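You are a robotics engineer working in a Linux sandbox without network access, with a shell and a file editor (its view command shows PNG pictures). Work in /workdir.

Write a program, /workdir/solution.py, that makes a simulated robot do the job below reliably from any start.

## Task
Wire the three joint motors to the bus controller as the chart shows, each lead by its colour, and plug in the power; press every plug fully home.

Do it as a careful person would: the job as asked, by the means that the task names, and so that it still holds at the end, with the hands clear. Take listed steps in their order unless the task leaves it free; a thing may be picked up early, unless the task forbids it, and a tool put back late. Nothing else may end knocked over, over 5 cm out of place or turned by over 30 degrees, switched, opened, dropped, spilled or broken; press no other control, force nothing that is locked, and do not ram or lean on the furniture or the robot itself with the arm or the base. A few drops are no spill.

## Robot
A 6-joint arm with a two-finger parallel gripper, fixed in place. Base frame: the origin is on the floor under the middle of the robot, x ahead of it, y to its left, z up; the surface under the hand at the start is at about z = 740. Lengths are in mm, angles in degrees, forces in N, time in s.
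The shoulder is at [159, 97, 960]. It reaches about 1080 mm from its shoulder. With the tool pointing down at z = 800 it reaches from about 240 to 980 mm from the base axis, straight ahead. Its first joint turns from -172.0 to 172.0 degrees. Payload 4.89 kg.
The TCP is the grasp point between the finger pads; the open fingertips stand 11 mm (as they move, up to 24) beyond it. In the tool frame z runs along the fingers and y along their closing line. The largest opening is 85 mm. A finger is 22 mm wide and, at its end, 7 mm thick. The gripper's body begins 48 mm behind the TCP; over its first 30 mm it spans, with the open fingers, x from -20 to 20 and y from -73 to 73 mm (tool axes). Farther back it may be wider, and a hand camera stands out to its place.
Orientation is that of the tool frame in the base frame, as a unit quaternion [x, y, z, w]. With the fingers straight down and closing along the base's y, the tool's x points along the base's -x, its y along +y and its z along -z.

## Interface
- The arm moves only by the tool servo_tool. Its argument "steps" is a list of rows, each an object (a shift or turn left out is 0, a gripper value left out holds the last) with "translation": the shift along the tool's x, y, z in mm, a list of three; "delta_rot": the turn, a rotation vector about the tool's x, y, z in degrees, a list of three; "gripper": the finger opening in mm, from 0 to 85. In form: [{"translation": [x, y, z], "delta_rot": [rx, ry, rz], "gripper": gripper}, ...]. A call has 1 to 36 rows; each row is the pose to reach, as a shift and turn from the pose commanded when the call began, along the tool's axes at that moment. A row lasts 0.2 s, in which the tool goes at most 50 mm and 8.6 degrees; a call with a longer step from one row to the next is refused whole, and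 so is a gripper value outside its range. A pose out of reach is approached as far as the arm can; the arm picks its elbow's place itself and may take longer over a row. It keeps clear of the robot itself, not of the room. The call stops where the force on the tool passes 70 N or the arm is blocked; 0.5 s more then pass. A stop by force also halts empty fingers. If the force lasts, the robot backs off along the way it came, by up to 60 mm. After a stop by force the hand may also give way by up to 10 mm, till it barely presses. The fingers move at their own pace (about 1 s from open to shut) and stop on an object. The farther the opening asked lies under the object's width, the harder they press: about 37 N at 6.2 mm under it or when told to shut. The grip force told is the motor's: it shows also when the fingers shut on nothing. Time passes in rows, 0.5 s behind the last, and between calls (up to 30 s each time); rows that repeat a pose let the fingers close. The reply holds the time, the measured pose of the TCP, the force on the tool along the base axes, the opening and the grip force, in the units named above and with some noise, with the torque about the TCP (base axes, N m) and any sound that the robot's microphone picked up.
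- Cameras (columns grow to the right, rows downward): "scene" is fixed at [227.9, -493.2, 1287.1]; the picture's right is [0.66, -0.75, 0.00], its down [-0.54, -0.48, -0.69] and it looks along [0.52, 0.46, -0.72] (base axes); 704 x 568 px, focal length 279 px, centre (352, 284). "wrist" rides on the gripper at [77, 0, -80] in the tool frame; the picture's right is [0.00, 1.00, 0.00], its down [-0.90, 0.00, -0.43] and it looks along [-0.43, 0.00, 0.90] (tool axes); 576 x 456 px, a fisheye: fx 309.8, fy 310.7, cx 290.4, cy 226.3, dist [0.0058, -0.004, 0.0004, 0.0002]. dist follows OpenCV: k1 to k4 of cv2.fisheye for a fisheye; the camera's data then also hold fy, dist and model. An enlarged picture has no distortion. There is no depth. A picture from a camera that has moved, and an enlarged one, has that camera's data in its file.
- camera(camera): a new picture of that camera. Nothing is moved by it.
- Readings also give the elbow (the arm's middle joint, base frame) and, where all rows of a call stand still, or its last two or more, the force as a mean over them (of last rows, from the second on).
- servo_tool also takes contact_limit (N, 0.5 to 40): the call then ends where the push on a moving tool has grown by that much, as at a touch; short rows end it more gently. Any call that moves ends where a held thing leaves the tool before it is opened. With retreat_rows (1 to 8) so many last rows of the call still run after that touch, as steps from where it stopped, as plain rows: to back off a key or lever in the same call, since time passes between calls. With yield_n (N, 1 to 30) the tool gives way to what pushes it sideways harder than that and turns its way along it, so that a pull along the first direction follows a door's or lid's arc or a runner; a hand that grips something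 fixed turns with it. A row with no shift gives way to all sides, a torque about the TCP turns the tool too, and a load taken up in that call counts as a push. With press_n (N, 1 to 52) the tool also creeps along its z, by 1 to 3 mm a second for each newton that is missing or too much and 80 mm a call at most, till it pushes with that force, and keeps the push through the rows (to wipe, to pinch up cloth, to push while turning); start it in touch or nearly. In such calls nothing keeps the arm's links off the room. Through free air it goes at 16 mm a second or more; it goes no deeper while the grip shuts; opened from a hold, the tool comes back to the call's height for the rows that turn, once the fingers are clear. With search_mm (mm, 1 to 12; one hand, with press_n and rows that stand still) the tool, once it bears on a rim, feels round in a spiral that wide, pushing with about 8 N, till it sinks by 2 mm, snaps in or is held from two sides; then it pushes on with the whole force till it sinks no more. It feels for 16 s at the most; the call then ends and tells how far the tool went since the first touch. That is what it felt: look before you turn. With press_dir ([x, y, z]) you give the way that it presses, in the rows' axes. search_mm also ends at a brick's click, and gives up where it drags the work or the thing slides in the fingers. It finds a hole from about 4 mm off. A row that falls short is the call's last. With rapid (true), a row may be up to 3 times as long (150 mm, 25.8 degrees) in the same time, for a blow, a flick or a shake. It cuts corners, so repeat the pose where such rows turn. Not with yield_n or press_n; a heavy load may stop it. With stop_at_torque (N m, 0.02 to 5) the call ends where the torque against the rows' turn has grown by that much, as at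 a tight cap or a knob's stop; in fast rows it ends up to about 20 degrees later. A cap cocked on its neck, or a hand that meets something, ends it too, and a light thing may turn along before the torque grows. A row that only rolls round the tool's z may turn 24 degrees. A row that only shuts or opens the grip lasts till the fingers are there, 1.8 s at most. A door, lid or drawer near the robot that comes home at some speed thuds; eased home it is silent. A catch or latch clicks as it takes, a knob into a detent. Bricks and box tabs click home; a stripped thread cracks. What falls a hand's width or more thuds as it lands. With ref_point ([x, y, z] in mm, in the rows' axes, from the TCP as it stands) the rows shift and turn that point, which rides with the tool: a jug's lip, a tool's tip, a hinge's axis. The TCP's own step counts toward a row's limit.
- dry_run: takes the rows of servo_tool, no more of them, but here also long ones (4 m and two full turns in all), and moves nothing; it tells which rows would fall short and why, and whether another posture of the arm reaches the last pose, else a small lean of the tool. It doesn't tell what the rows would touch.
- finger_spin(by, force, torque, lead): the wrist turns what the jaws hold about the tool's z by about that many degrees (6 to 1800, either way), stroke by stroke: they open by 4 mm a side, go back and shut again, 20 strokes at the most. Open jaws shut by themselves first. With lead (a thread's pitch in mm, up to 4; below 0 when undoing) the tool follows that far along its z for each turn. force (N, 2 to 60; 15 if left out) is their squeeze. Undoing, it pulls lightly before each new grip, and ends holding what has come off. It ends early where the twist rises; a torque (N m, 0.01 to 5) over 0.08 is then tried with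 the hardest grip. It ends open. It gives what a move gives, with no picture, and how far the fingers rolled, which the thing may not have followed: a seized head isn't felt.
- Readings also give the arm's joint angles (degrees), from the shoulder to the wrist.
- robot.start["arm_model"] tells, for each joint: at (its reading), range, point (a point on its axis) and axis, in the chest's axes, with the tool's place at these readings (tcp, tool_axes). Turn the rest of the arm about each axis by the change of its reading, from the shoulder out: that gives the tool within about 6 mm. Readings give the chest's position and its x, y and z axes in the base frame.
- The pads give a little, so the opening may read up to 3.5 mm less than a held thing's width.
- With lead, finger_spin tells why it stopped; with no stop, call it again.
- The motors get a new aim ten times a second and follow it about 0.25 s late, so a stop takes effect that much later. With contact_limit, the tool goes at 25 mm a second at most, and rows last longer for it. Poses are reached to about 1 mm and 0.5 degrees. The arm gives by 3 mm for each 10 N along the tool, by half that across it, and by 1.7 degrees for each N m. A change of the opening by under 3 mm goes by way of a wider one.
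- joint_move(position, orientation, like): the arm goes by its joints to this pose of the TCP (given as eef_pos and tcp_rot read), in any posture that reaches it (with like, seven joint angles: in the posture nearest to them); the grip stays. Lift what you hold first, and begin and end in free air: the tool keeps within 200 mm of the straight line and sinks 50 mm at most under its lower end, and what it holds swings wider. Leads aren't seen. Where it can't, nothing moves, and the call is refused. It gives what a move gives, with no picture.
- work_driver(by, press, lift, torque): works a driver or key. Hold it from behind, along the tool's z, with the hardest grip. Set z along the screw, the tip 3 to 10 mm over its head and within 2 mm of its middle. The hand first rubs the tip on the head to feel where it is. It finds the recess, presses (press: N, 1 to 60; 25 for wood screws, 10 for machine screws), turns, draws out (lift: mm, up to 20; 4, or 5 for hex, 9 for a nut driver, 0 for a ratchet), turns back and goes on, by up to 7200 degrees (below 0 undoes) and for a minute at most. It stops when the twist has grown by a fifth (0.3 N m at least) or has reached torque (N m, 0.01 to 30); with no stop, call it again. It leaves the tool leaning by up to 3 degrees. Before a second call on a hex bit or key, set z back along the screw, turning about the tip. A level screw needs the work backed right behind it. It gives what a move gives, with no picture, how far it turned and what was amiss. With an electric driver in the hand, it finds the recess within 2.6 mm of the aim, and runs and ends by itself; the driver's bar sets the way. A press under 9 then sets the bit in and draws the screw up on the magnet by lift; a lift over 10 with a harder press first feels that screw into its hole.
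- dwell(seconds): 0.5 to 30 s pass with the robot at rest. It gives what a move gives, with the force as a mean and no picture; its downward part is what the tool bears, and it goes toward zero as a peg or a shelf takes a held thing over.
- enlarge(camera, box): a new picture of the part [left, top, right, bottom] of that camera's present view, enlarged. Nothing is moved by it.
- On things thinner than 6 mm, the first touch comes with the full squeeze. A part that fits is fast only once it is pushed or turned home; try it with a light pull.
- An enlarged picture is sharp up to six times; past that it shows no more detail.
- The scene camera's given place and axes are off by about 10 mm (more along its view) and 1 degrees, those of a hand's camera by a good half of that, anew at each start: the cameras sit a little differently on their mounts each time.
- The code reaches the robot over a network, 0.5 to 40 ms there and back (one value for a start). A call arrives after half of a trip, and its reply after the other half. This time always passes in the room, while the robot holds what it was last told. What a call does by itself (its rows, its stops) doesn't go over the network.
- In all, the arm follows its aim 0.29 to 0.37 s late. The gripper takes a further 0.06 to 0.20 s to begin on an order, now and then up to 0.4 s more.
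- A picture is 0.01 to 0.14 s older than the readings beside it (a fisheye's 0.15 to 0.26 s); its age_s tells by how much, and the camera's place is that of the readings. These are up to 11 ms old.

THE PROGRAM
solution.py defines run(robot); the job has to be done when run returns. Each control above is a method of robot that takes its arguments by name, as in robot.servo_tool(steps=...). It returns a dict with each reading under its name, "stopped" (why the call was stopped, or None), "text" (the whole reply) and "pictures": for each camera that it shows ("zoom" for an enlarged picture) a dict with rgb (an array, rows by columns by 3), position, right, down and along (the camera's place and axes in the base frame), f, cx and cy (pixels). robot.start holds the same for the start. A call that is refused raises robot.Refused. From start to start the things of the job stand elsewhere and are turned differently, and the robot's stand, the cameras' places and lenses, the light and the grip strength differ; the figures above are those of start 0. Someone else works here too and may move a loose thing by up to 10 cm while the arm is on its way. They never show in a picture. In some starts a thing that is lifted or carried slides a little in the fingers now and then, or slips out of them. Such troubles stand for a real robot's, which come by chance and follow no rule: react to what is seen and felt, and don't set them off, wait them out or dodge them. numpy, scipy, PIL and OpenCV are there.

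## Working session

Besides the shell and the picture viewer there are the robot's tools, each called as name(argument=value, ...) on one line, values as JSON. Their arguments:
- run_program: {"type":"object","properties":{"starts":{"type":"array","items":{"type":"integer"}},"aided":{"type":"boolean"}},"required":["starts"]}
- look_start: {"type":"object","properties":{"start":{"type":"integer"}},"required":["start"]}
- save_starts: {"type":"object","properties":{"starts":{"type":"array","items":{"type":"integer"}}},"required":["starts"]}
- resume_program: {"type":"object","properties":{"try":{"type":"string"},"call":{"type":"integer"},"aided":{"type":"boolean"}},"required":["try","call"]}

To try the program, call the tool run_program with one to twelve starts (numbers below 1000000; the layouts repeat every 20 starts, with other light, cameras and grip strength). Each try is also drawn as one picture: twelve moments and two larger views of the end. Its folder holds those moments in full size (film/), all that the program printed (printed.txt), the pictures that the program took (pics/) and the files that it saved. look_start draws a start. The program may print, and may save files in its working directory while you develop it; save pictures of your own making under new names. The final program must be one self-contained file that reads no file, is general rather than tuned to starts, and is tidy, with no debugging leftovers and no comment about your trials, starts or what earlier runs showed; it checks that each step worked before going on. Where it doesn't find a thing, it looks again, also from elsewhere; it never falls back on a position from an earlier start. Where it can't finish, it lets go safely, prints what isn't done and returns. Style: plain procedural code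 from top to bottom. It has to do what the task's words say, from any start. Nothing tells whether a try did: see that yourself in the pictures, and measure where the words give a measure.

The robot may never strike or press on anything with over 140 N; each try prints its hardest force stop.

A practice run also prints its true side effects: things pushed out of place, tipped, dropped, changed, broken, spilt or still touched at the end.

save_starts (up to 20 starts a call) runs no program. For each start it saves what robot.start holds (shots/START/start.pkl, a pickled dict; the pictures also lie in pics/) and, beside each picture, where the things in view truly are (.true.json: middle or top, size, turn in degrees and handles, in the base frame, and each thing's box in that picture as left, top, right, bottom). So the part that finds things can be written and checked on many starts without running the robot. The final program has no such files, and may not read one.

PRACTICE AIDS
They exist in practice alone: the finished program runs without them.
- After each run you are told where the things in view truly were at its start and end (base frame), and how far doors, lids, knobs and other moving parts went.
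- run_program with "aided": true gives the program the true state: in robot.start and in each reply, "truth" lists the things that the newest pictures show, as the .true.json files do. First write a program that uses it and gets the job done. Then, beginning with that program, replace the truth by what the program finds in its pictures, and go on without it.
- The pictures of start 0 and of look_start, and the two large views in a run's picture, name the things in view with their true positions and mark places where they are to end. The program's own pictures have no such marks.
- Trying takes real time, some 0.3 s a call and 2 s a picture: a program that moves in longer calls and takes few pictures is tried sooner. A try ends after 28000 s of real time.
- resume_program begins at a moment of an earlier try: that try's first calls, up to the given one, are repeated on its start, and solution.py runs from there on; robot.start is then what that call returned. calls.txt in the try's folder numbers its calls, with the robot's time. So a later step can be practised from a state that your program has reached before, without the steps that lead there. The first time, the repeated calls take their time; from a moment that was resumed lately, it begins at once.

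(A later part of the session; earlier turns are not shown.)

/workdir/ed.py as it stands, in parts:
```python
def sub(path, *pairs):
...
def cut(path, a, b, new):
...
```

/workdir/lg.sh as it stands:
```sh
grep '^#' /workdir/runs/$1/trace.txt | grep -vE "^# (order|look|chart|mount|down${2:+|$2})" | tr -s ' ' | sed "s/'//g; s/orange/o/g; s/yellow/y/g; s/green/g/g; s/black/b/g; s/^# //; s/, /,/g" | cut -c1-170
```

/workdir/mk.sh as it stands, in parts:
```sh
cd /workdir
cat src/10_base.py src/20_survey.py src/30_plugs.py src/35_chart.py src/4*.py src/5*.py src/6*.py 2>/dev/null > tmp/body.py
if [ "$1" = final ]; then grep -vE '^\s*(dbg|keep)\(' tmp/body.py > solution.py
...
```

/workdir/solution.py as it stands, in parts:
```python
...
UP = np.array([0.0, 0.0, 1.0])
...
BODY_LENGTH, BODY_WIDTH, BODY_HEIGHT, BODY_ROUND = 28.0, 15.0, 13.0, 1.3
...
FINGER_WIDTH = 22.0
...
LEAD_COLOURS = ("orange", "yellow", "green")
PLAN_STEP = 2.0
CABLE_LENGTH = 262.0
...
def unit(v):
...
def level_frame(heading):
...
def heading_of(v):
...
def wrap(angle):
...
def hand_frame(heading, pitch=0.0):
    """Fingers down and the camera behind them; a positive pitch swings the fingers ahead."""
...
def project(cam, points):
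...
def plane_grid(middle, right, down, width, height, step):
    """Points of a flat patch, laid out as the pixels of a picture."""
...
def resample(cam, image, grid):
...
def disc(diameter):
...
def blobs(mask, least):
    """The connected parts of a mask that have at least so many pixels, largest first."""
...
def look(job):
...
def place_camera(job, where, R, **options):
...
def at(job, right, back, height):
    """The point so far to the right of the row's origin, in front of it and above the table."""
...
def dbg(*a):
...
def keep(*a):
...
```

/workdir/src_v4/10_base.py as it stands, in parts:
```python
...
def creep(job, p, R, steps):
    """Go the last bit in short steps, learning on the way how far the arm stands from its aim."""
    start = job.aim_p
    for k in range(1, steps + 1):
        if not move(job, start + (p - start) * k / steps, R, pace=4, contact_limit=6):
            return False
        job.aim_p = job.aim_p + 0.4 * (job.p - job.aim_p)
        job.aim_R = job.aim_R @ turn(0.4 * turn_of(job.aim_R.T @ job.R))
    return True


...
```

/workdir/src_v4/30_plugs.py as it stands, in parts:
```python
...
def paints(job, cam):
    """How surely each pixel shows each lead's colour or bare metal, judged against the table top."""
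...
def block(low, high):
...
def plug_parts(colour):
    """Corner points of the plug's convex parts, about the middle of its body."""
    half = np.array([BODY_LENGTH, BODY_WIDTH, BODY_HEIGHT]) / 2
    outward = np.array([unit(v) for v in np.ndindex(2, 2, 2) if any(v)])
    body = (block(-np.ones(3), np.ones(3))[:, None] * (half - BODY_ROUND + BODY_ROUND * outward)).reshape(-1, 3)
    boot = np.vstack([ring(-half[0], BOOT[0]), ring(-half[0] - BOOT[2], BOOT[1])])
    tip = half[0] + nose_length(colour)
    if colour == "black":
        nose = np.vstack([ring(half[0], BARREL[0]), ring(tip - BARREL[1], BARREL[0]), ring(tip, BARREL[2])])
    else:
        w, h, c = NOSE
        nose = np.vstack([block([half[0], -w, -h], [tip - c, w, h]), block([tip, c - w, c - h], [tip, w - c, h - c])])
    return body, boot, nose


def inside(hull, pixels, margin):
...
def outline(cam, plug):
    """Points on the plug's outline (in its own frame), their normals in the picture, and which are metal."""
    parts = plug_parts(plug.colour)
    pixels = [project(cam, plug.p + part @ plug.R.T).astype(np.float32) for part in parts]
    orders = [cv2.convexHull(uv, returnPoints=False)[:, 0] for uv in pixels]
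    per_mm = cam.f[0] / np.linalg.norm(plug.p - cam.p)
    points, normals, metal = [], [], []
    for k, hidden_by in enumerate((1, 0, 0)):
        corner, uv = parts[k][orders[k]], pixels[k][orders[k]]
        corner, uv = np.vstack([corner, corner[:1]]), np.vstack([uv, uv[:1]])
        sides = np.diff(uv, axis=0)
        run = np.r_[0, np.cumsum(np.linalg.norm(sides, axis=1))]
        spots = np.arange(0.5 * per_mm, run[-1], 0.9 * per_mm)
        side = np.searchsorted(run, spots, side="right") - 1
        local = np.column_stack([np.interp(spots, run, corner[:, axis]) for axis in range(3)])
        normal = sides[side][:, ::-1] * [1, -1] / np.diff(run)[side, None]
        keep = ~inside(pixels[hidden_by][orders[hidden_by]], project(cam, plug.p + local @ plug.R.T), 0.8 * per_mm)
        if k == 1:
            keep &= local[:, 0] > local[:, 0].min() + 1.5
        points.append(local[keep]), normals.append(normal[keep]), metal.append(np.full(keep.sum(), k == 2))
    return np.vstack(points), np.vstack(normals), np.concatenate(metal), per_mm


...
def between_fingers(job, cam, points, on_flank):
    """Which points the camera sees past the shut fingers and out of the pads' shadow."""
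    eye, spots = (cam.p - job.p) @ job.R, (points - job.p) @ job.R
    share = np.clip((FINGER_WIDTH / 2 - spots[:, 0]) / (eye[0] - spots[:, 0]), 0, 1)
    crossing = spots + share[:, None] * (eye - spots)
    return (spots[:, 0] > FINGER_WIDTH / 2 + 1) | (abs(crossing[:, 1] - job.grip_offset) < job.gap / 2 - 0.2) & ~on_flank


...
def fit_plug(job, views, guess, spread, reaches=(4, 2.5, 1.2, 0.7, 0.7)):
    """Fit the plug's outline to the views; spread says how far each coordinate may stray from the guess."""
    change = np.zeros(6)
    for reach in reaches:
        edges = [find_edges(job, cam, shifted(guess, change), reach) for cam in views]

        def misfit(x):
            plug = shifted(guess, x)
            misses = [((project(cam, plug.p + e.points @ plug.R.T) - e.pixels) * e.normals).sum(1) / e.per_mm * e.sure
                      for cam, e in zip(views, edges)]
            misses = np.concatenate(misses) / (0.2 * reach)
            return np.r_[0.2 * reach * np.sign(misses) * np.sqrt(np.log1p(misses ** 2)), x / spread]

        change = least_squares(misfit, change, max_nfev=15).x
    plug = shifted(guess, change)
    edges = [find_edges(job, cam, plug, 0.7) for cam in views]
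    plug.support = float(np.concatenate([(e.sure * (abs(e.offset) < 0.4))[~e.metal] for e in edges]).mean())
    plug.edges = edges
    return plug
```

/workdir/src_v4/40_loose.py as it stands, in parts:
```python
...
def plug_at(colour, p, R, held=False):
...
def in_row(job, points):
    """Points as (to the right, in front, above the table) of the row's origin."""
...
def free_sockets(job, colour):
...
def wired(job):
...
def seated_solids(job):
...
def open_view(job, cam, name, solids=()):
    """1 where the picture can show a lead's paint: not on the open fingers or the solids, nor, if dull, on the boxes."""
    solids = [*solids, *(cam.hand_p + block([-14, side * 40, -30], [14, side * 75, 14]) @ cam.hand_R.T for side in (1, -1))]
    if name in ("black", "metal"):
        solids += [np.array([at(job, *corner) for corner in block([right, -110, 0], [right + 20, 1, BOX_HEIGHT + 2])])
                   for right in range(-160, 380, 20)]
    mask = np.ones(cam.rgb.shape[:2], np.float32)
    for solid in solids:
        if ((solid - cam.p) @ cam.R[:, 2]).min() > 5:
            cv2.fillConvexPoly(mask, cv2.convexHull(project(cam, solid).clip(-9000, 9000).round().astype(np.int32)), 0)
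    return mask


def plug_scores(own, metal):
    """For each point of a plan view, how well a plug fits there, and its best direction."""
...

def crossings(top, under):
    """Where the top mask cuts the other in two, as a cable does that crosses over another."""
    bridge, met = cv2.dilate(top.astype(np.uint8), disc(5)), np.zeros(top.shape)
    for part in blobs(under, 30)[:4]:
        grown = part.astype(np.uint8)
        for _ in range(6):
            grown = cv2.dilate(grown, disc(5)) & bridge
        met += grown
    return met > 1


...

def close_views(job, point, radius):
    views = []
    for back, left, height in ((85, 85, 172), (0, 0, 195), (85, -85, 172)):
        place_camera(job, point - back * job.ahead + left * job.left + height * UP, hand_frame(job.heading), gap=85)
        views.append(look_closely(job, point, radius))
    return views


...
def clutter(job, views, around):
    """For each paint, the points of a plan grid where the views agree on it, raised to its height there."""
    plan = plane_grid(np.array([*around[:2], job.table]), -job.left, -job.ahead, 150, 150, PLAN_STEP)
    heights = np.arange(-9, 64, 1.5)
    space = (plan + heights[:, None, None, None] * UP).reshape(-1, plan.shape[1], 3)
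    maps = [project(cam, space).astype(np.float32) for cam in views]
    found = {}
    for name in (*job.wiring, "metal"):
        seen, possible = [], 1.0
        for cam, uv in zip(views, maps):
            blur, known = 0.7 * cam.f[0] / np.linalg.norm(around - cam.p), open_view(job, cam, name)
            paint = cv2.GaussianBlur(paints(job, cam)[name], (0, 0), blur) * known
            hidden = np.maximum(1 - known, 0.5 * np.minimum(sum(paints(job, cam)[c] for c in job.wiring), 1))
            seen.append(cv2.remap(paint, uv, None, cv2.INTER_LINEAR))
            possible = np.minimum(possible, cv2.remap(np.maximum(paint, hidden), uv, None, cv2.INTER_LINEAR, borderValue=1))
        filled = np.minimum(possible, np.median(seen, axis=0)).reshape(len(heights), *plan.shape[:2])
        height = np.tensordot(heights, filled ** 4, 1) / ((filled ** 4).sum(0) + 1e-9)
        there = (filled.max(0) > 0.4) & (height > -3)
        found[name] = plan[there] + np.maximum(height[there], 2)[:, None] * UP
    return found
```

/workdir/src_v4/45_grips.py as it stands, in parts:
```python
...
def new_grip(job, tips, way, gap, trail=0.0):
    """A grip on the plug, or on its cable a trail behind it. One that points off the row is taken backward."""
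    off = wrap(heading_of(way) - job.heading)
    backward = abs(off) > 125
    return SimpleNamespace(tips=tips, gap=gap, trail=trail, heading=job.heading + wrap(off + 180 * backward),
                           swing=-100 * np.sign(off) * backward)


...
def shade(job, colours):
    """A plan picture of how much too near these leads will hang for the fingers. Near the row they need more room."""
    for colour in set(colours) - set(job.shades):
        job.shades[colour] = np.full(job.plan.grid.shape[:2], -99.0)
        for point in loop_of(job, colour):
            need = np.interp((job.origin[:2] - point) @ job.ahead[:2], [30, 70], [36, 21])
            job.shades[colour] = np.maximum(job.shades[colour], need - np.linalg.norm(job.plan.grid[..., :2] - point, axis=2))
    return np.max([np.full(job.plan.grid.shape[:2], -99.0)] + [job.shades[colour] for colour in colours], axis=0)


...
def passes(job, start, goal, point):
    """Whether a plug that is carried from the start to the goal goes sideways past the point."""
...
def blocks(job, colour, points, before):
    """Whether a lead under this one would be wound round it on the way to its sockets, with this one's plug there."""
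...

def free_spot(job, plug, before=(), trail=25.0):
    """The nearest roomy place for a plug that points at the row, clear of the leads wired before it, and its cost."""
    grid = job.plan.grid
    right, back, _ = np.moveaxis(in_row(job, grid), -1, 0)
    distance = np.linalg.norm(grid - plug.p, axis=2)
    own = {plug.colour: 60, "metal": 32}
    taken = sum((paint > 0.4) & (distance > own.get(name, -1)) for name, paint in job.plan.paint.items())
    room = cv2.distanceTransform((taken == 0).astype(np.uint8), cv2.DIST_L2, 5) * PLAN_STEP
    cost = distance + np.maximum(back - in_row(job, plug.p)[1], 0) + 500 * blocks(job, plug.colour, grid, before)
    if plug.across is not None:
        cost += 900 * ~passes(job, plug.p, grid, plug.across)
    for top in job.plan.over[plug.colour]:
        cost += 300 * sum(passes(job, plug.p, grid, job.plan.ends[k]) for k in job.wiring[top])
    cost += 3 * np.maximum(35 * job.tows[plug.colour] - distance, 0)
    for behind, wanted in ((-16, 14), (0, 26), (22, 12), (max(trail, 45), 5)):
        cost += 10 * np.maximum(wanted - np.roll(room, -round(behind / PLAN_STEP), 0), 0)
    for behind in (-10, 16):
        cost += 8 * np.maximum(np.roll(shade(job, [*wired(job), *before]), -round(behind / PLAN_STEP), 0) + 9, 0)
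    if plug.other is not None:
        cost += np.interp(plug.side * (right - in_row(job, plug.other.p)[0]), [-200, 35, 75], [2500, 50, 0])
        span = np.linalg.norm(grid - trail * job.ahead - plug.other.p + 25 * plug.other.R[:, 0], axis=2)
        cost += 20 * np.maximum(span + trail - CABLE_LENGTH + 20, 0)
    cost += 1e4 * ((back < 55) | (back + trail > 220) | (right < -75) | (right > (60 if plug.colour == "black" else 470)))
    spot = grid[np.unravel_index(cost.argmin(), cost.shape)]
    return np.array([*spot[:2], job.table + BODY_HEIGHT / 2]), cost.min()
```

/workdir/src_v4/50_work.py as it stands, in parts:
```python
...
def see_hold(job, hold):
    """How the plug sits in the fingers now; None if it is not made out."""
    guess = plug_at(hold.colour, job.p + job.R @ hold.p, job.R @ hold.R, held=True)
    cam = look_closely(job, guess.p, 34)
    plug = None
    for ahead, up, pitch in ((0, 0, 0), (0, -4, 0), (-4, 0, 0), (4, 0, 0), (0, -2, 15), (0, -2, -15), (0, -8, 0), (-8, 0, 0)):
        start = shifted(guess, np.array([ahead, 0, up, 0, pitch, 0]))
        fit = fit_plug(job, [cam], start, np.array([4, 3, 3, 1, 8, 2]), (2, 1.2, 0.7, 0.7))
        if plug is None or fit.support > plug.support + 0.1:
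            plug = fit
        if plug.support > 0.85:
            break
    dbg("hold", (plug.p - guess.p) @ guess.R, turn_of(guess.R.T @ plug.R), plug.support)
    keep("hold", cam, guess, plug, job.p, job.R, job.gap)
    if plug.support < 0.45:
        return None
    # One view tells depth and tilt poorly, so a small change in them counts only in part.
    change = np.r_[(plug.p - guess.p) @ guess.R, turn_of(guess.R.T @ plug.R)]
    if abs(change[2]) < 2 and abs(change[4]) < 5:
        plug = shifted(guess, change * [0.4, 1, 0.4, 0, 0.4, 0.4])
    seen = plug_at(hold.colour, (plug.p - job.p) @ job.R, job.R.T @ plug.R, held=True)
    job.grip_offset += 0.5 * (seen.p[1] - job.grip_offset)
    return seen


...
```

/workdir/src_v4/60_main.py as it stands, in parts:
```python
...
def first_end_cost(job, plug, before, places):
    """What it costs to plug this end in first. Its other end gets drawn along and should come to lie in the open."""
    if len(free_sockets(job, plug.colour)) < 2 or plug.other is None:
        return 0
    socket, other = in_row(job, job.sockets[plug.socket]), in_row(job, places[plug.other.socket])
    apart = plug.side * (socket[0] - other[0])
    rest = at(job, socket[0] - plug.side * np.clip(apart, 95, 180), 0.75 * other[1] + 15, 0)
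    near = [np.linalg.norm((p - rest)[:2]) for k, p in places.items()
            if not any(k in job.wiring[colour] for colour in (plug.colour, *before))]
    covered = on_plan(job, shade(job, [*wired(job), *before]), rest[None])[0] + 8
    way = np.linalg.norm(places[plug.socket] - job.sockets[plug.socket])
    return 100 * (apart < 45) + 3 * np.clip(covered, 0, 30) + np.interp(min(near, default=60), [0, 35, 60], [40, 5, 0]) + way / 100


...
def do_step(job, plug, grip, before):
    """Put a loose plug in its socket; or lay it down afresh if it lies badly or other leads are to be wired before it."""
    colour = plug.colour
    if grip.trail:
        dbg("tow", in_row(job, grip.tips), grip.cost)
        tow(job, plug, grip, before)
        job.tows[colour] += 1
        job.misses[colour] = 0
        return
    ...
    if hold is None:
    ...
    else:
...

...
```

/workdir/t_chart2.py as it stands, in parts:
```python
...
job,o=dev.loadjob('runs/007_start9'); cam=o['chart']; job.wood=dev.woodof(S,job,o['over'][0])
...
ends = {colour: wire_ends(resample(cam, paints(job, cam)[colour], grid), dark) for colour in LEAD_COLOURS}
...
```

View /workdir/tmp/a.png

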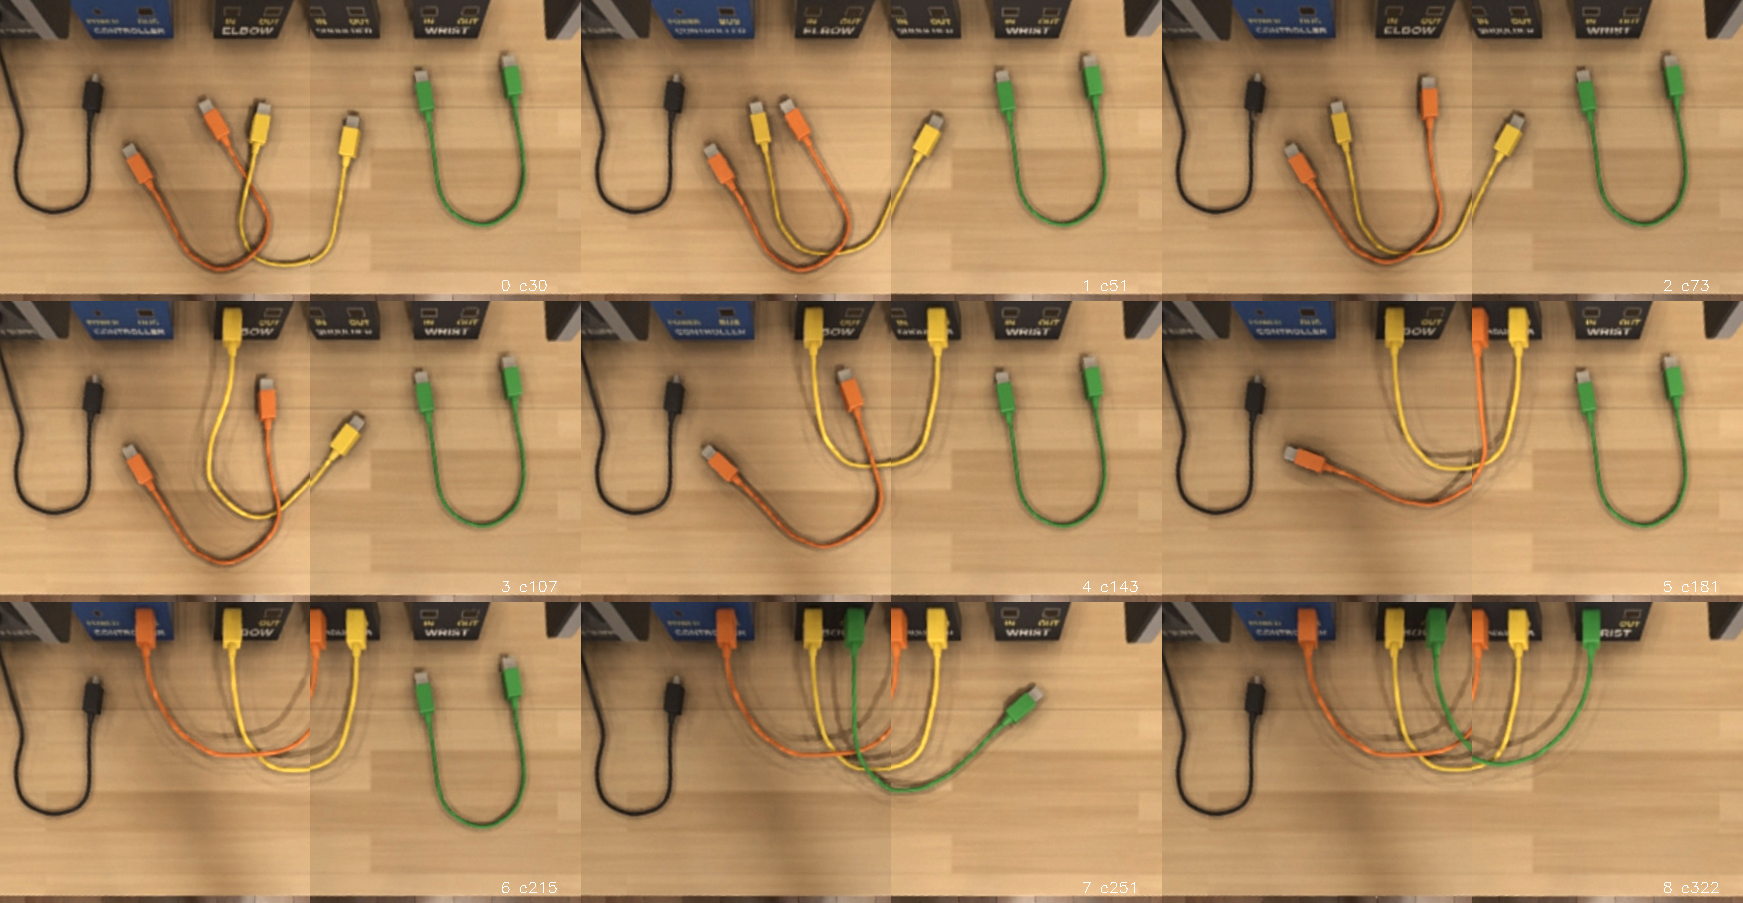

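```bash
cd /workdir; python3 show.py 026_start221 0 6; cp tmp/a.png tmp/b.png; python3 show.py 026_start229 0 6; python3 -c "
import cv2,numpy as np
cv2.imwrite('tmp/a.png',np.vstack([cv2.imread('tmp/b.png'),cv2.imread('tmp/a.png')]))"; sh lg.sh 026_start229 'over|steps|under|socket' | sed -n 8,50p
```

```text
pressed True [0.94 0.12 0.04]
seen y [57.3 76.99 6.2 ] head 50.53 up [-0.01 0. 1. ] 1.0 cost 14.45 23 [ 1. -0. -3.7]
do y 2 
tow [ 92.06 105.42 0.7 ] 12.0
tow to [62. 76. 6.5]
seen y [57.06 88. 6.7 ] head 42.25 up [-0.01 -0.03 1. ] 0.98 cost 2.0 23 [-2. -0. -3.99]
do y 2 
hold [ 0.2 -0.19 -0.89] [-0.01 -0.92 0.14] 1.0
pushed [-4.42 0.05 0.09] [-8.63 0.85 1.6 ]
pressed True [ 0.67 -0.1 0.49]
seen g [274.62 48.4 6.44] head 17.3 up [-0.02 0. 1. ] 0.86 cost 0.0 23 [-2. -0. -3.94]
do g 6 
hold [ 0.74 -0.17 -0.45] [-0.01 -1.56 0.06] 1.0
pushed [-4.14 0.01 -0.2 ] [-8.13 -0.21 0.3 ]
pressed True [ 1.02 -0.06 -0.1 ]
seen g [190.59 73.75 6.4 ] head 20.14 up [-0.01 0.01 1. ] 0.92 cost 8.0 23 [-2. -0. -3.9]
do g 3 
hold [ 0. -0.12 -2.98] [-0.03 -2.83 0.33] 1.0
pushed [-7.23 0.25 -3.73] [ 2.05 0.35 -0.1 ]
pressed False [-3.34 -0.11 -2.93]
hold [ 1.05 -0.11 -2.25] [-0.01 -3.23 -0.16] 1.0
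pushed [-11.27 0.29 -0.57] [-1.27 0.42 0.1 ]
pressed False [-10. -0.14 -2.07]
hold [-0.13 0.15 0.04] [-0. -7.04 -0.04] 1.0
pushed [-4.23 -0.05 0.14] [-6.43 -0.49 1.8 ]
pressed True [ 1.21 -0.41 0.44]
seen o [20.01 57.91 6.68] head 12.12 up [-0. -0.02 1. ] 0.95 cost 9.45 23 [ 1. 0. -4.]
do o 4 
hold [ 0.66 -0.08 -0.84] [-0.02 -0.66 -0.1 ] 0.99
pushed [-4.48 -0.15 0.14] [-7.57 0.36 1.3 ]
pressed True [ 0.83 -0.08 0.24]
seen o [28.02 77.79 6.36] head 48.81 up [-0. -0.01 1. ] 0.97 cost 0.0 23 [-2. 0. -3.86]
do o 1 
hold [ 0.53 0.01 -0.63] [-0.02 -0.84 0.29] 0.97
pushed [-4.39 -0.06 -0.04] [-7.28 -0.92 1.7 ]
pressed True [ 0.63 -0.13 -0.24]
seen b [-47. 72.24 6.08] head 2.39 up [-0. 0. 1.] 0.55 cost 0.0 23 [-2. 0. -3.58]
do b 0 
hold [ 0.2 0.22 -0.41] [-0.04 0.11 0.01] 0.93
pushed [-4.09 0.31 -0.61] [-8.06 0.99 -0.8 ]
pressed True [ 1.14 0.31 -0.51]
peak MB 282 cpu s 45
```

View /workdir/tmp/a.png

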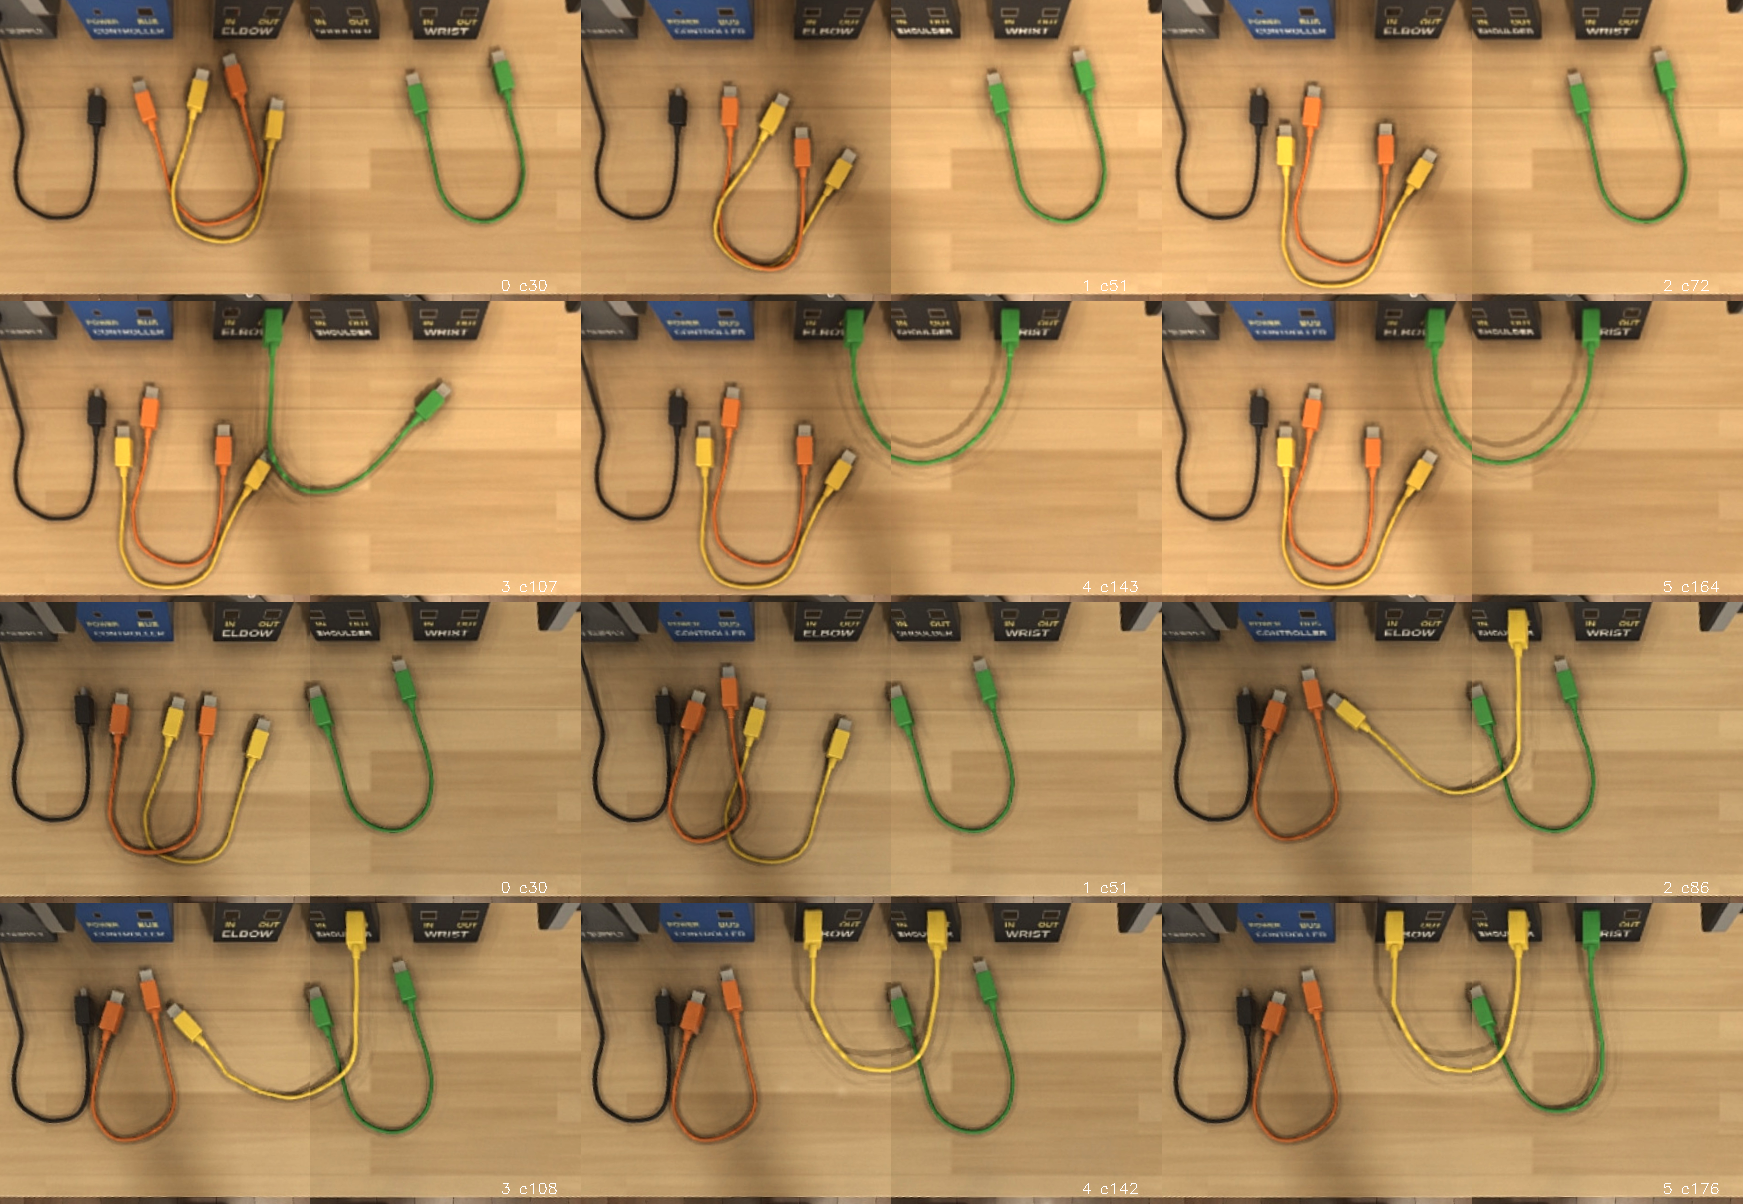

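```bash
cd /workdir; awk '/do green 3/{f=1} f{print; n++} n>52{exit}' runs/026_start229/trace.txt | sed 's/do_step>//; s/advance>//; s/contact_limit/cl/; s/>move>send//; s/  */ /g' | cut -c1-230 | sed -n 6,52p
```

```text
187 308.0 take_plug>take n=5 {'cl': 4} aim[191. 75.7 26.5] at[192. 75.8 26.2] F[-0.1 -0.3 0.4] gap 23.1 [-70, 40, 0, 96, 136, 90, -46] []
# down [-0.36 -0.85 -0.35]
188 309.2 take_plug>take>set_fingers>send n=1 {} aim[191. 75.7 26.5] at[192. 75.8 26.2] F[0.2 0.2 0.3] gap 14.9 [-70, 40, 0, 96, 136, 90, -46] []
189 312.4 insert>carry n=8 {'cl': 6} aim[191. 75.7 84. ] at[190.7 76.3 84.1] F[-0.1 0.1 0.2] gap 14.9 [-70, 34, 0, 95, 129, 90, -46] []
190 315.8 insert>carry n=9 {'cl': 6} aim[132.7 43.7 84. ] at[132.1 44.5 83.7] F[-1.1 0.3 0.4] gap 14.9 [-64, 36, 0, 91, 128, 90, -20] []
191 317.3 insert>carry n=3 {'cl': 6} aim[132.7 43.7 61.8] at[132.3 44.2 61.9] F[ 0.3 -0.8 -1.5] gap 14.9 [-64, 38, 0, 92, 130, 90, -20] []
192 insert>see_hold>look_closely enlarge
# hold [ 0. -0.12 -2.98] [-0.03 -2.83 0.33] 1.0
193 318.3 insert n=1 {'cl': 6} aim[132.6 42.6 64.9] at[132.6 43.9 65. ] F[ 0.3 0. -0.1] gap 14.9 [-64, 39, 0, 89, 126, 91, -19] []
194 319.3 insert>creep n=2 {'cl': 6} aim[132.6 39.8 64.9] at[132.7 41.2 65. ] F[ 0.5 0.1 -0.4] gap 14.9 [-64, 39, 0, 89, 126, 91, -19] []
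195 320.4 insert>creep n=2 {'cl': 6} aim[132.6 37.1 64.9] at[131.2 37.4 64.9] F[0.6 0.1 0. ] gap 14.9 [-64, 40, 0, 88, 125, 91, -19] []
196 321.4 insert>creep n=2 {'cl': 6} aim[132.6 34.3 64.9] at[133. 33.7 64.9] F[ 0.4 -0.2 -0.6] gap 14.9 [-64, 40, 0, 87, 125, 91, -19] []
197 322.2 insert>creep n=1 {'cl': 6} aim[132.6 31.6 64.9] at[133.2 31.3 64.2] F[-0.1 -0.2 0. ] gap 14.9 [-64, 40, 0, 87, 125, 91, -19] []
198 325.0 insert n=12 {'cl': 9} aim[132.6 17.6 64.9] at[132.4 22.8 61.2] F[-0.4 -2.1 -0.1] gap 14.9 [-64, 42, 0, 84, 123, 91, -18] ["stopped in row 11: the force on the tool changed by as much as was asked; the commanded pose now 
# pushed [-7.23 0.25 -3.73] [ 2.05 0.35 -0.1 ]
199 326.4 insert>press_home n=4 {} aim[132.7 21.4 64.8] at[132.4 22.9 61.3] F[-0.9 4. 1. ] gap 14.9 [-64, 42, 0, 84, 122, 91, -18] []
200 327.8 insert>press_home n=4 {} aim[132.7 19.9 64.8] at[133. 21.6 61.5] F[-1.5 6.4 1. ] gap 14.9 [-64, 42, 0, 83, 122, 91, -18] []
201 329.2 insert>press_home n=4 {} aim[132.7 18.4 64.8] at[133.1 21.1 61.5] F[-0.9 11.9 3.8] gap 14.9 [-64, 42, 0, 83, 121, 91, -18] []
202 330.4 insert>press_home n=3 {} aim[132.7 17.4 64.8] at[133. 21. 61.5] F[-0.7 12. 4.1] gap 14.9 [-64, 42, 0, 83, 121, 91, -18] []
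203 331.6 insert>press_home n=3 {} aim[132.7 16.4 64.8] at[132.6 20.7 61.5] F[ 0.6 14.1 4.7] gap 14.9 [-64, 42, 0, 83, 121, 91, -18] []
204 332.8 insert>press_home n=3 {} aim[132.7 15.4 64.8] at[132.6 20.5 61.6] F[ 0.9 14.7 4.6] gap 14.9 [-63, 42, 0, 83, 121, 91, -18] []
205 334.1 insert>press_home n=3 {} aim[132.7 14.4 64.8] at[132.6 20. 61.9] F[ 0.2 17.1 5.7] gap 14.9 [-63, 42, 0, 82, 121, 91, -18] []
206 335.3 insert>press_home n=3 {} aim[132.7 13.4 64.8] at[132.6 19.7 62. ] F[ 0.4 17.7 5.7] gap 14.9 [-63, 42, 0, 82, 120, 91, -18] []
207 336.5 insert>press_home n=3 {} aim[132.7 12.4 64.8] at[132.7 18.9 62. ] F[-0.3 21.3 7.1] gap 14.9 [-63, 43, 0, 82, 120, 91, -18] []
# pressed False [-3.34 -0.11 -2.93]
208 337.9 insert>press_home n=4 {} aim[132.7 18.9 64.8] at[132.6 19.1 61.7] F[-0.5 0.2 1.8] gap 14.9 [-64, 42, 0, 83, 122, 91, -18] []
209 340.1 insert n=8 {} aim[132.6 42.6 64.9] at[131.7 42.2 61.6] F[-0.6 0.5 0. ] gap 14.9 [-64, 40, 0, 88, 124, 91, -19] []
210 insert>see_hold>look_closely enlarge
# hold [ 1.05 -0.11 -2.25] [-0.01 -3.23 -0.16] 1.0
211 341.4 insert n=2 {'cl': 6} aim[132.5 42.2 69. ] at[132.5 42.2 65.9] F[-0.2 0.4 0. ] gap 14.9 [-64, 40, 0, 85, 119, 92, -18] []
212 342.4 insert>creep n=2 {'cl': 6} aim[132.5 39.4 69. ] at[132.6 39.5 65.3] F[ 0.1 -0.8 0. ] gap 14.9 [-64, 41, 0, 84, 119, 92, -18] []
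213 343.4 insert>creep n=2 {'cl': 6} aim[132.5 36.7 69. ] at[132.4 37.2 66.6] F[-0.9 0.4 -0.4] gap 14.9 [-64, 41, 0, 84, 119, 92, -18] []
214 344.4 insert>creep n=2 {'cl': 6} aim[132.5 33.9 69. ] at[133.1 34. 67.6] F[ 0.9 -0.1 -0.9] gap 14.9 [-64, 41, 0, 83, 118, 92, -18] []
215 345.4 insert>creep n=2 {'cl': 6} aim[132.5 31.2 69. ] at[132. 31.2 68.8] F[ 0. -0.7 -1.1] gap 14.9 [-63, 41, 0, 83, 119, 92, -18] []
216 347.7 insert n=12 {'cl': 9} aim[132.5 17.2 69. ] at[132.2 26.5 68.5] F[-0.4 1.3 0.1] gap 14.9 [-63, 42, 0, 82, 118, 92, -18] ["stopped in row 9: the force on the tool changed by as much as was asked; the commanded pose now lie
# pushed [-11.27 0.29 -0.57] [-1.27 0.42 0.1 ]
217 349.1 insert>press_home n=4 {} aim[132.4 25. 69. ] at[132.3 26.1 68.4] F[ 0.3 6.9 -0.9] gap 14.9 [-63, 42, 0, 82, 118, 92, -18] []
218 350.5 insert>press_home n=4 {} aim[132.4 23.5 69. ] at[132.3 26. 68.1] F[-0.1 11.1 -1.3] gap 14.9 [-63, 42, 0, 81, 117, 92, -18] []
219 351.7 insert>press_home n=3 {} aim[132.4 22.5 69. ] at[132.6 25.4 67.5] F[-0.6 14.5 -0.8] gap 14.9 [-63, 42, 0, 81, 117, 92, -18] []
220 352.9 insert>press_home n=3 {} aim[132.4 21.5 69. ] at[132.7 25.4 67.3] F[-0. 14.1 -1.4] gap 14.9 [-63, 42, 0, 81, 117, 92, -18] []
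221 354.2 insert>press_home n=3 {} aim[132.4 20.5 69. ] at[132.6 25.2 67. ] F[ 0.5 16.8 -1.8] gap 14.9 [-63, 42, 0, 81, 117, 92, -18] []
# pressed False [-10. -0.14 -2.07]
222 355.4 insert>press_home n=3 {} aim[132.4 25.2 69. ] at[132.7 25.8 67.4] F[-0.3 5.7 -2.7] gap 14.9 [-63, 42, 0, 82, 118, 92, -18] []
223 357.2 insert n=6 {} aim[132.5 42.2 69. ] at[132.4 41.2 69.2] F[0. 0. 0.] gap 14.9 [-64, 40, 0, 85, 120, 92, -19] []
224 insert>see_hold>look_closely enlarge
# hold [-0.13 0.15 0.04] [-0. -7.04 -0.04] 1.0
225 358.3 insert n=2 {'cl': 6} aim[132.7 39. 65.3] at[133.1 37.4 65.6] F[ 0. 0. -0.4] gap 14.9 [-63, 44, 0, 78, 110, 94, -18] []
```

```bash
cd /workdir; cat > tmp/e.py <<'E'
from ed import *
sub('src/30_plugs.py',
('''    plug.edges = edges
''',''),
('''    return (spots[:, 0] > FINGER_WIDTH / 2 + 1) | (abs(crossing[:, 1] - job.grip_offset) < job.gap / 2 - 0.2) & ~on_flank
''','''    through_gap = abs(crossing[:, 1] - job.grip_offset) < job.gap / 2 - 0.2
    return (spots[:, 0] > FINGER_WIDTH / 2 + 1) | through_gap & ~on_flank
'''),
('''        keep = ~inside(pixels[hidden_by][orders[hidden_by]], project(cam, plug.p + local @ plug.R.T), 0.8 * per_mm)
        if k == 1:
            keep &= local[:, 0] > local[:, 0].min() + 1.5
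        points.append(local[keep]), normals.append(normal[keep]), metal.append(np.full(keep.sum(), k == 2))
''','''        shown = ~inside(pixels[hidden_by][orders[hidden_by]], project(cam, plug.p + local @ plug.R.T), 0.8 * per_mm)
        if k == 1:
            shown &= local[:, 0] > local[:, 0].min() + 1.5
        points.append(local[shown])
        normals.append(normal[shown])
        metal.append(np.full(shown.sum(), k == 2))
'''),
('''"""Corner points of the plug's convex parts, about the middle of its body."""''','''"""Corner points of the plug's convex parts (body, boot and nose), about the middle of its body."""'''))
sub('src/40_loose.py',
('''    """1 where the picture can show a lead's paint: not on the open fingers or the solids, nor, if dull, on the boxes."""
    solids = [*solids, *(cam.hand_p + block([-14, side * 40, -30], [14, side * 75, 14]) @ cam.hand_R.T for side in (1, -1))]
''','''    """1 where a picture can show a paint: not on the open fingers or the solids, nor, if dull, on the boxes."""
    fingers = [cam.hand_p + block([-14, side * 40, -30], [14, side * 75, 14]) @ cam.hand_R.T for side in (1, -1)]
    solids = [*solids, *fingers]
'''),
('''            possible = np.minimum(possible, cv2.remap(np.maximum(paint, hidden), uv, None, cv2.INTER_LINEAR, borderValue=1))
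''','''            allowed = cv2.remap(np.maximum(paint, hidden), uv, None, cv2.INTER_LINEAR, borderValue=1)
            possible = np.minimum(possible, allowed)
'''))
cut('src/40_loose.py','def crossings(top, under):','def close_views','''def sightings_in(job, cam, colour, layers):
    """The likely plugs of one colour in a plan view; those right under the camera score a little better."""
    scores, direction = plug_scores(layers[colour], layers["metal"])
    peaks = (scores == cv2.dilate(scores, disc(25 / PLAN_STEP))) & (scores > 0.4)
    plugs = []
    for p, angle, score in zip(job.plan.grid[peaks], direction[peaks], scores[peaks]):
        plug = plug_at(colour, p - 1.5 * UP, level_frame(job.heading - 90 - angle))
        plug.score, plug.sight = score - np.linalg.norm((p - cam.p)[:2]) / 1500, unit(p - cam.p)
        plugs.append(plug)
    return plugs


def best_sightings(job, sightings, count):
    """So many of the best sightings that lie apart, from left to right."""
    plugs = sorted(sightings, key=lambda plug: -plug.score)
    plugs = [a for k, a in enumerate(plugs) if all(np.linalg.norm(a.p - b.p) > 16 for b in plugs[:k])]
    return sorted(plugs[:count], key=lambda plug: -plug.p @ job.left)


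def crossings(top, under):
    """Where the top mask cuts the other in two, as a cable does that crosses over another."""
    bridge, met = cv2.dilate(top.astype(np.uint8), disc(5)), np.zeros(top.shape)
    for part in blobs(under, 30)[:4]:
        grown = part.astype(np.uint8)
        for _ in range(6):
            grown = cv2.dilate(grown, disc(5)) & bridge
        met += grown
    return met > 1


def note_crossings(job, cam, middle):
    """Note for each lead which others lie over it, each with the crossing that is nearest to the row."""
    grid = plane_grid(middle, -job.left, -job.ahead, 340, 230, 1.0)
    masks = {colour: resample(cam, paints(job, cam)[colour], grid) > 0.35 for colour in LEAD_COLOURS}
    for top, under in permutations(LEAD_COLOURS, 2):
        points = grid[crossings(masks[top], masks[under])]
        if len(points):
            job.plan.over[under].setdefault(top, points[0])


def look_over(job, needed):
    """Map what lies on the table and find the loose plugs; look from more places while a needed one is missing."""
    grid = plane_grid(at(job, 200, 120, 8), -job.left, -job.ahead, 760, 268, PLAN_STEP)
    job.plan = SimpleNamespace(grid=grid, paint={}, over={colour: {} for colour in job.wiring})
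    sightings = {colour: [] for colour in job.wiring}
    dbg("look", cams := [])
    stations = [(290, 170, 290, -6), (70, 170, 290, -6), (-30, 200, 230, 0), (180, 230, 200, 10), (430, 170, 260, -6)]
    for count, (right, back, height, pitch) in enumerate(stations):
        place_camera(job, at(job, right, back, height), hand_frame(job.heading, pitch), gap=85)
        cam = look(job)
        dbg("look", cams.append(cam))
        layers = {name: resample(cam, paint * open_view(job, cam, name, seated_solids(job)), grid)
                  for name, paint in paints(job, cam).items()}
        job.plan.paint = {name: np.maximum(layer, job.plan.paint.get(name, 0)) for name, layer in layers.items()}
        note_crossings(job, cam, at(job, right, 150, 8))
        loose = {}
        for colour in job.wiring:
            if free_sockets(job, colour):
                sightings[colour] += sightings_in(job, cam, colour, layers)
            loose[colour] = best_sightings(job, sightings[colour], len(free_sockets(job, colour)))
        if count and all(sum(plug.score > 0.6 for plug in loose[c]) == len(free_sockets(job, c)) for c in needed):
            break
    dbg("over", {c: [(*in_row(job, q.p)[:2].round().astype(int).tolist(), round(wrap(heading_of(q.R[:, 0]) - job.heading)), round(float(q.score), 2)) for q in v] for c, v in loose.items() if v})
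    keep("over", cams, loose)
    dbg("under", {c: {t: in_row(job, p)[:2].round().astype(int).tolist() for t, p in v.items()} for c, v in job.plan.over.items() if v})
    return loose


''')
sub('src/45_grips.py',
('''    """A grip on the plug, or on its cable a trail behind it. One that points off the row is taken backward."""
''','''    """A grip on a plug, or on its cable a trail behind it.

    A plug that points away from the row is taken backward and laid down again with the hand swung round.
    """
'''),
('''            job.shades[colour] = np.maximum(job.shades[colour], need - np.linalg.norm(job.plan.grid[..., :2] - point, axis=2))
''','''            distance = np.linalg.norm(job.plan.grid[..., :2] - point, axis=2)
            job.shades[colour] = np.maximum(job.shades[colour], need - distance)
'''))
cut('src/45_grips.py','def free_spot(',None,'''def crowding(job, plug, before, trail):
    """For each place on the plan, the cost of the room that a plug there lacks, now and once those leads hang."""
    distance = np.linalg.norm(job.plan.grid - plug.p, axis=2)
    own = {plug.colour: 60, "metal": 32}
    taken = sum((paint > 0.4) & (distance > own.get(name, -1)) for name, paint in job.plan.paint.items())
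    room = cv2.distanceTransform((taken == 0).astype(np.uint8), cv2.DIST_L2, 5) * PLAN_STEP
    cost = 0
    for behind, wanted in ((-16, 14), (0, 26), (22, 12), (max(trail, 45), 5)):
        cost += 10 * np.maximum(wanted - np.roll(room, -round(behind / PLAN_STEP), 0), 0)
    for behind in (-10, 16):
        cost += 8 * np.maximum(np.roll(shade(job, [*wired(job), *before]), -round(behind / PLAN_STEP), 0) + 9, 0)
    return cost


def tangling(job, plug, before, trail):
    """For each place on the plan, the cost of the twists and the pull that carrying the plug there would cause."""
    grid = job.plan.grid
    cost = 500.0 * blocks(job, plug.colour, grid, before)
    for top in job.plan.over[plug.colour]:
        cost += 300 * sum(passes(job, plug.p, grid, job.plan.ends[k]) for k in job.wiring[top])
    if plug.across is not None:
        cost += 900 * ~passes(job, plug.p, grid, plug.across)
    if plug.other is not None:
        cost += np.interp(plug.side * (plug.other.p - grid) @ job.left, [-200, 35, 75], [2500, 50, 0])
        span = np.linalg.norm(grid - trail * job.ahead - plug.other.p + 25 * plug.other.R[:, 0], axis=2)
        cost += 20 * np.maximum(span + trail - CABLE_LENGTH + 20, 0)
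    return cost


def free_spot(job, plug, before=(), trail=25.0):
    """The nearest good place for a plug that points at the row, clear of the leads wired before it, and its cost."""
    right, back, _ = np.moveaxis(in_row(job, job.plan.grid), -1, 0)
    distance = np.linalg.norm(job.plan.grid - plug.p, axis=2)
    cost = distance + np.maximum(back - in_row(job, plug.p)[1], 0)
    cost += 3 * np.maximum(35 * job.tows[plug.colour] - distance, 0)
    cost += crowding(job, plug, before, trail) + tangling(job, plug, before, trail)
    rightmost = 60 if plug.colour == "black" else 470
    cost += 1e4 * ((back < 55) | (back + trail > 220) | (right < -75) | (right > rightmost))
    spot = job.plan.grid[np.unravel_index(cost.argmin(), cost.shape)]
    return np.array([*spot[:2], job.table + BODY_HEIGHT / 2]), cost.min()

''')
sub('src/50_work.py',
('''    for ahead, up, pitch in ((0, 0, 0), (0, -4, 0), (-4, 0, 0), (4, 0, 0), (0, -2, 15), (0, -2, -15), (0, -8, 0), (-8, 0, 0)):
''','''    slides = [(0, 0, 0), (0, -4, 0), (-4, 0, 0), (4, 0, 0), (0, -2, 15), (0, -2, -15), (0, -8, 0), (-8, 0, 0)]
    for ahead, up, pitch in slides:
'''))
sub('src/60_main.py',
('''    return 100 * (apart < 45) + 3 * np.clip(covered, 0, 30) + np.interp(min(near, default=60), [0, 35, 60], [40, 5, 0]) + way / 100
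''','''    crowded = np.interp(min(near, default=60), [0, 35, 60], [40, 5, 0])
    return 100 * (apart < 45) + 3 * np.clip(covered, 0, 30) + crowded + way / 100
'''),
('''"""Put a loose plug in its socket; or lay it down afresh if it lies badly or other leads are to be wired before it."""''','''"""Put a loose plug in its socket, or lay it down afresh if it lies badly or in the way of other leads."""'''))
E
python3 t_plan.py 3 > tmp/plan_before.txt; PYTHONPATH=. python3 tmp/e.py; sh mk.sh final; awk 'length>120{print FILENAME": "FNR": "length}' solution.py; grep -n 'dbg\|keep' solution.py; wc solution.py; python3 -m pyflakes solution.py; python3 -m pycodestyle --max-line-length=120 solution.py | head; sh mk.sh; python3 t_plan.py 3 | diff - tmp/plan_before.txt && echo same
```

```text
 1369  8459 64201 solution.py
same
python3.13: No module named pyflakes
python3.13: No module named pycodestyle
```

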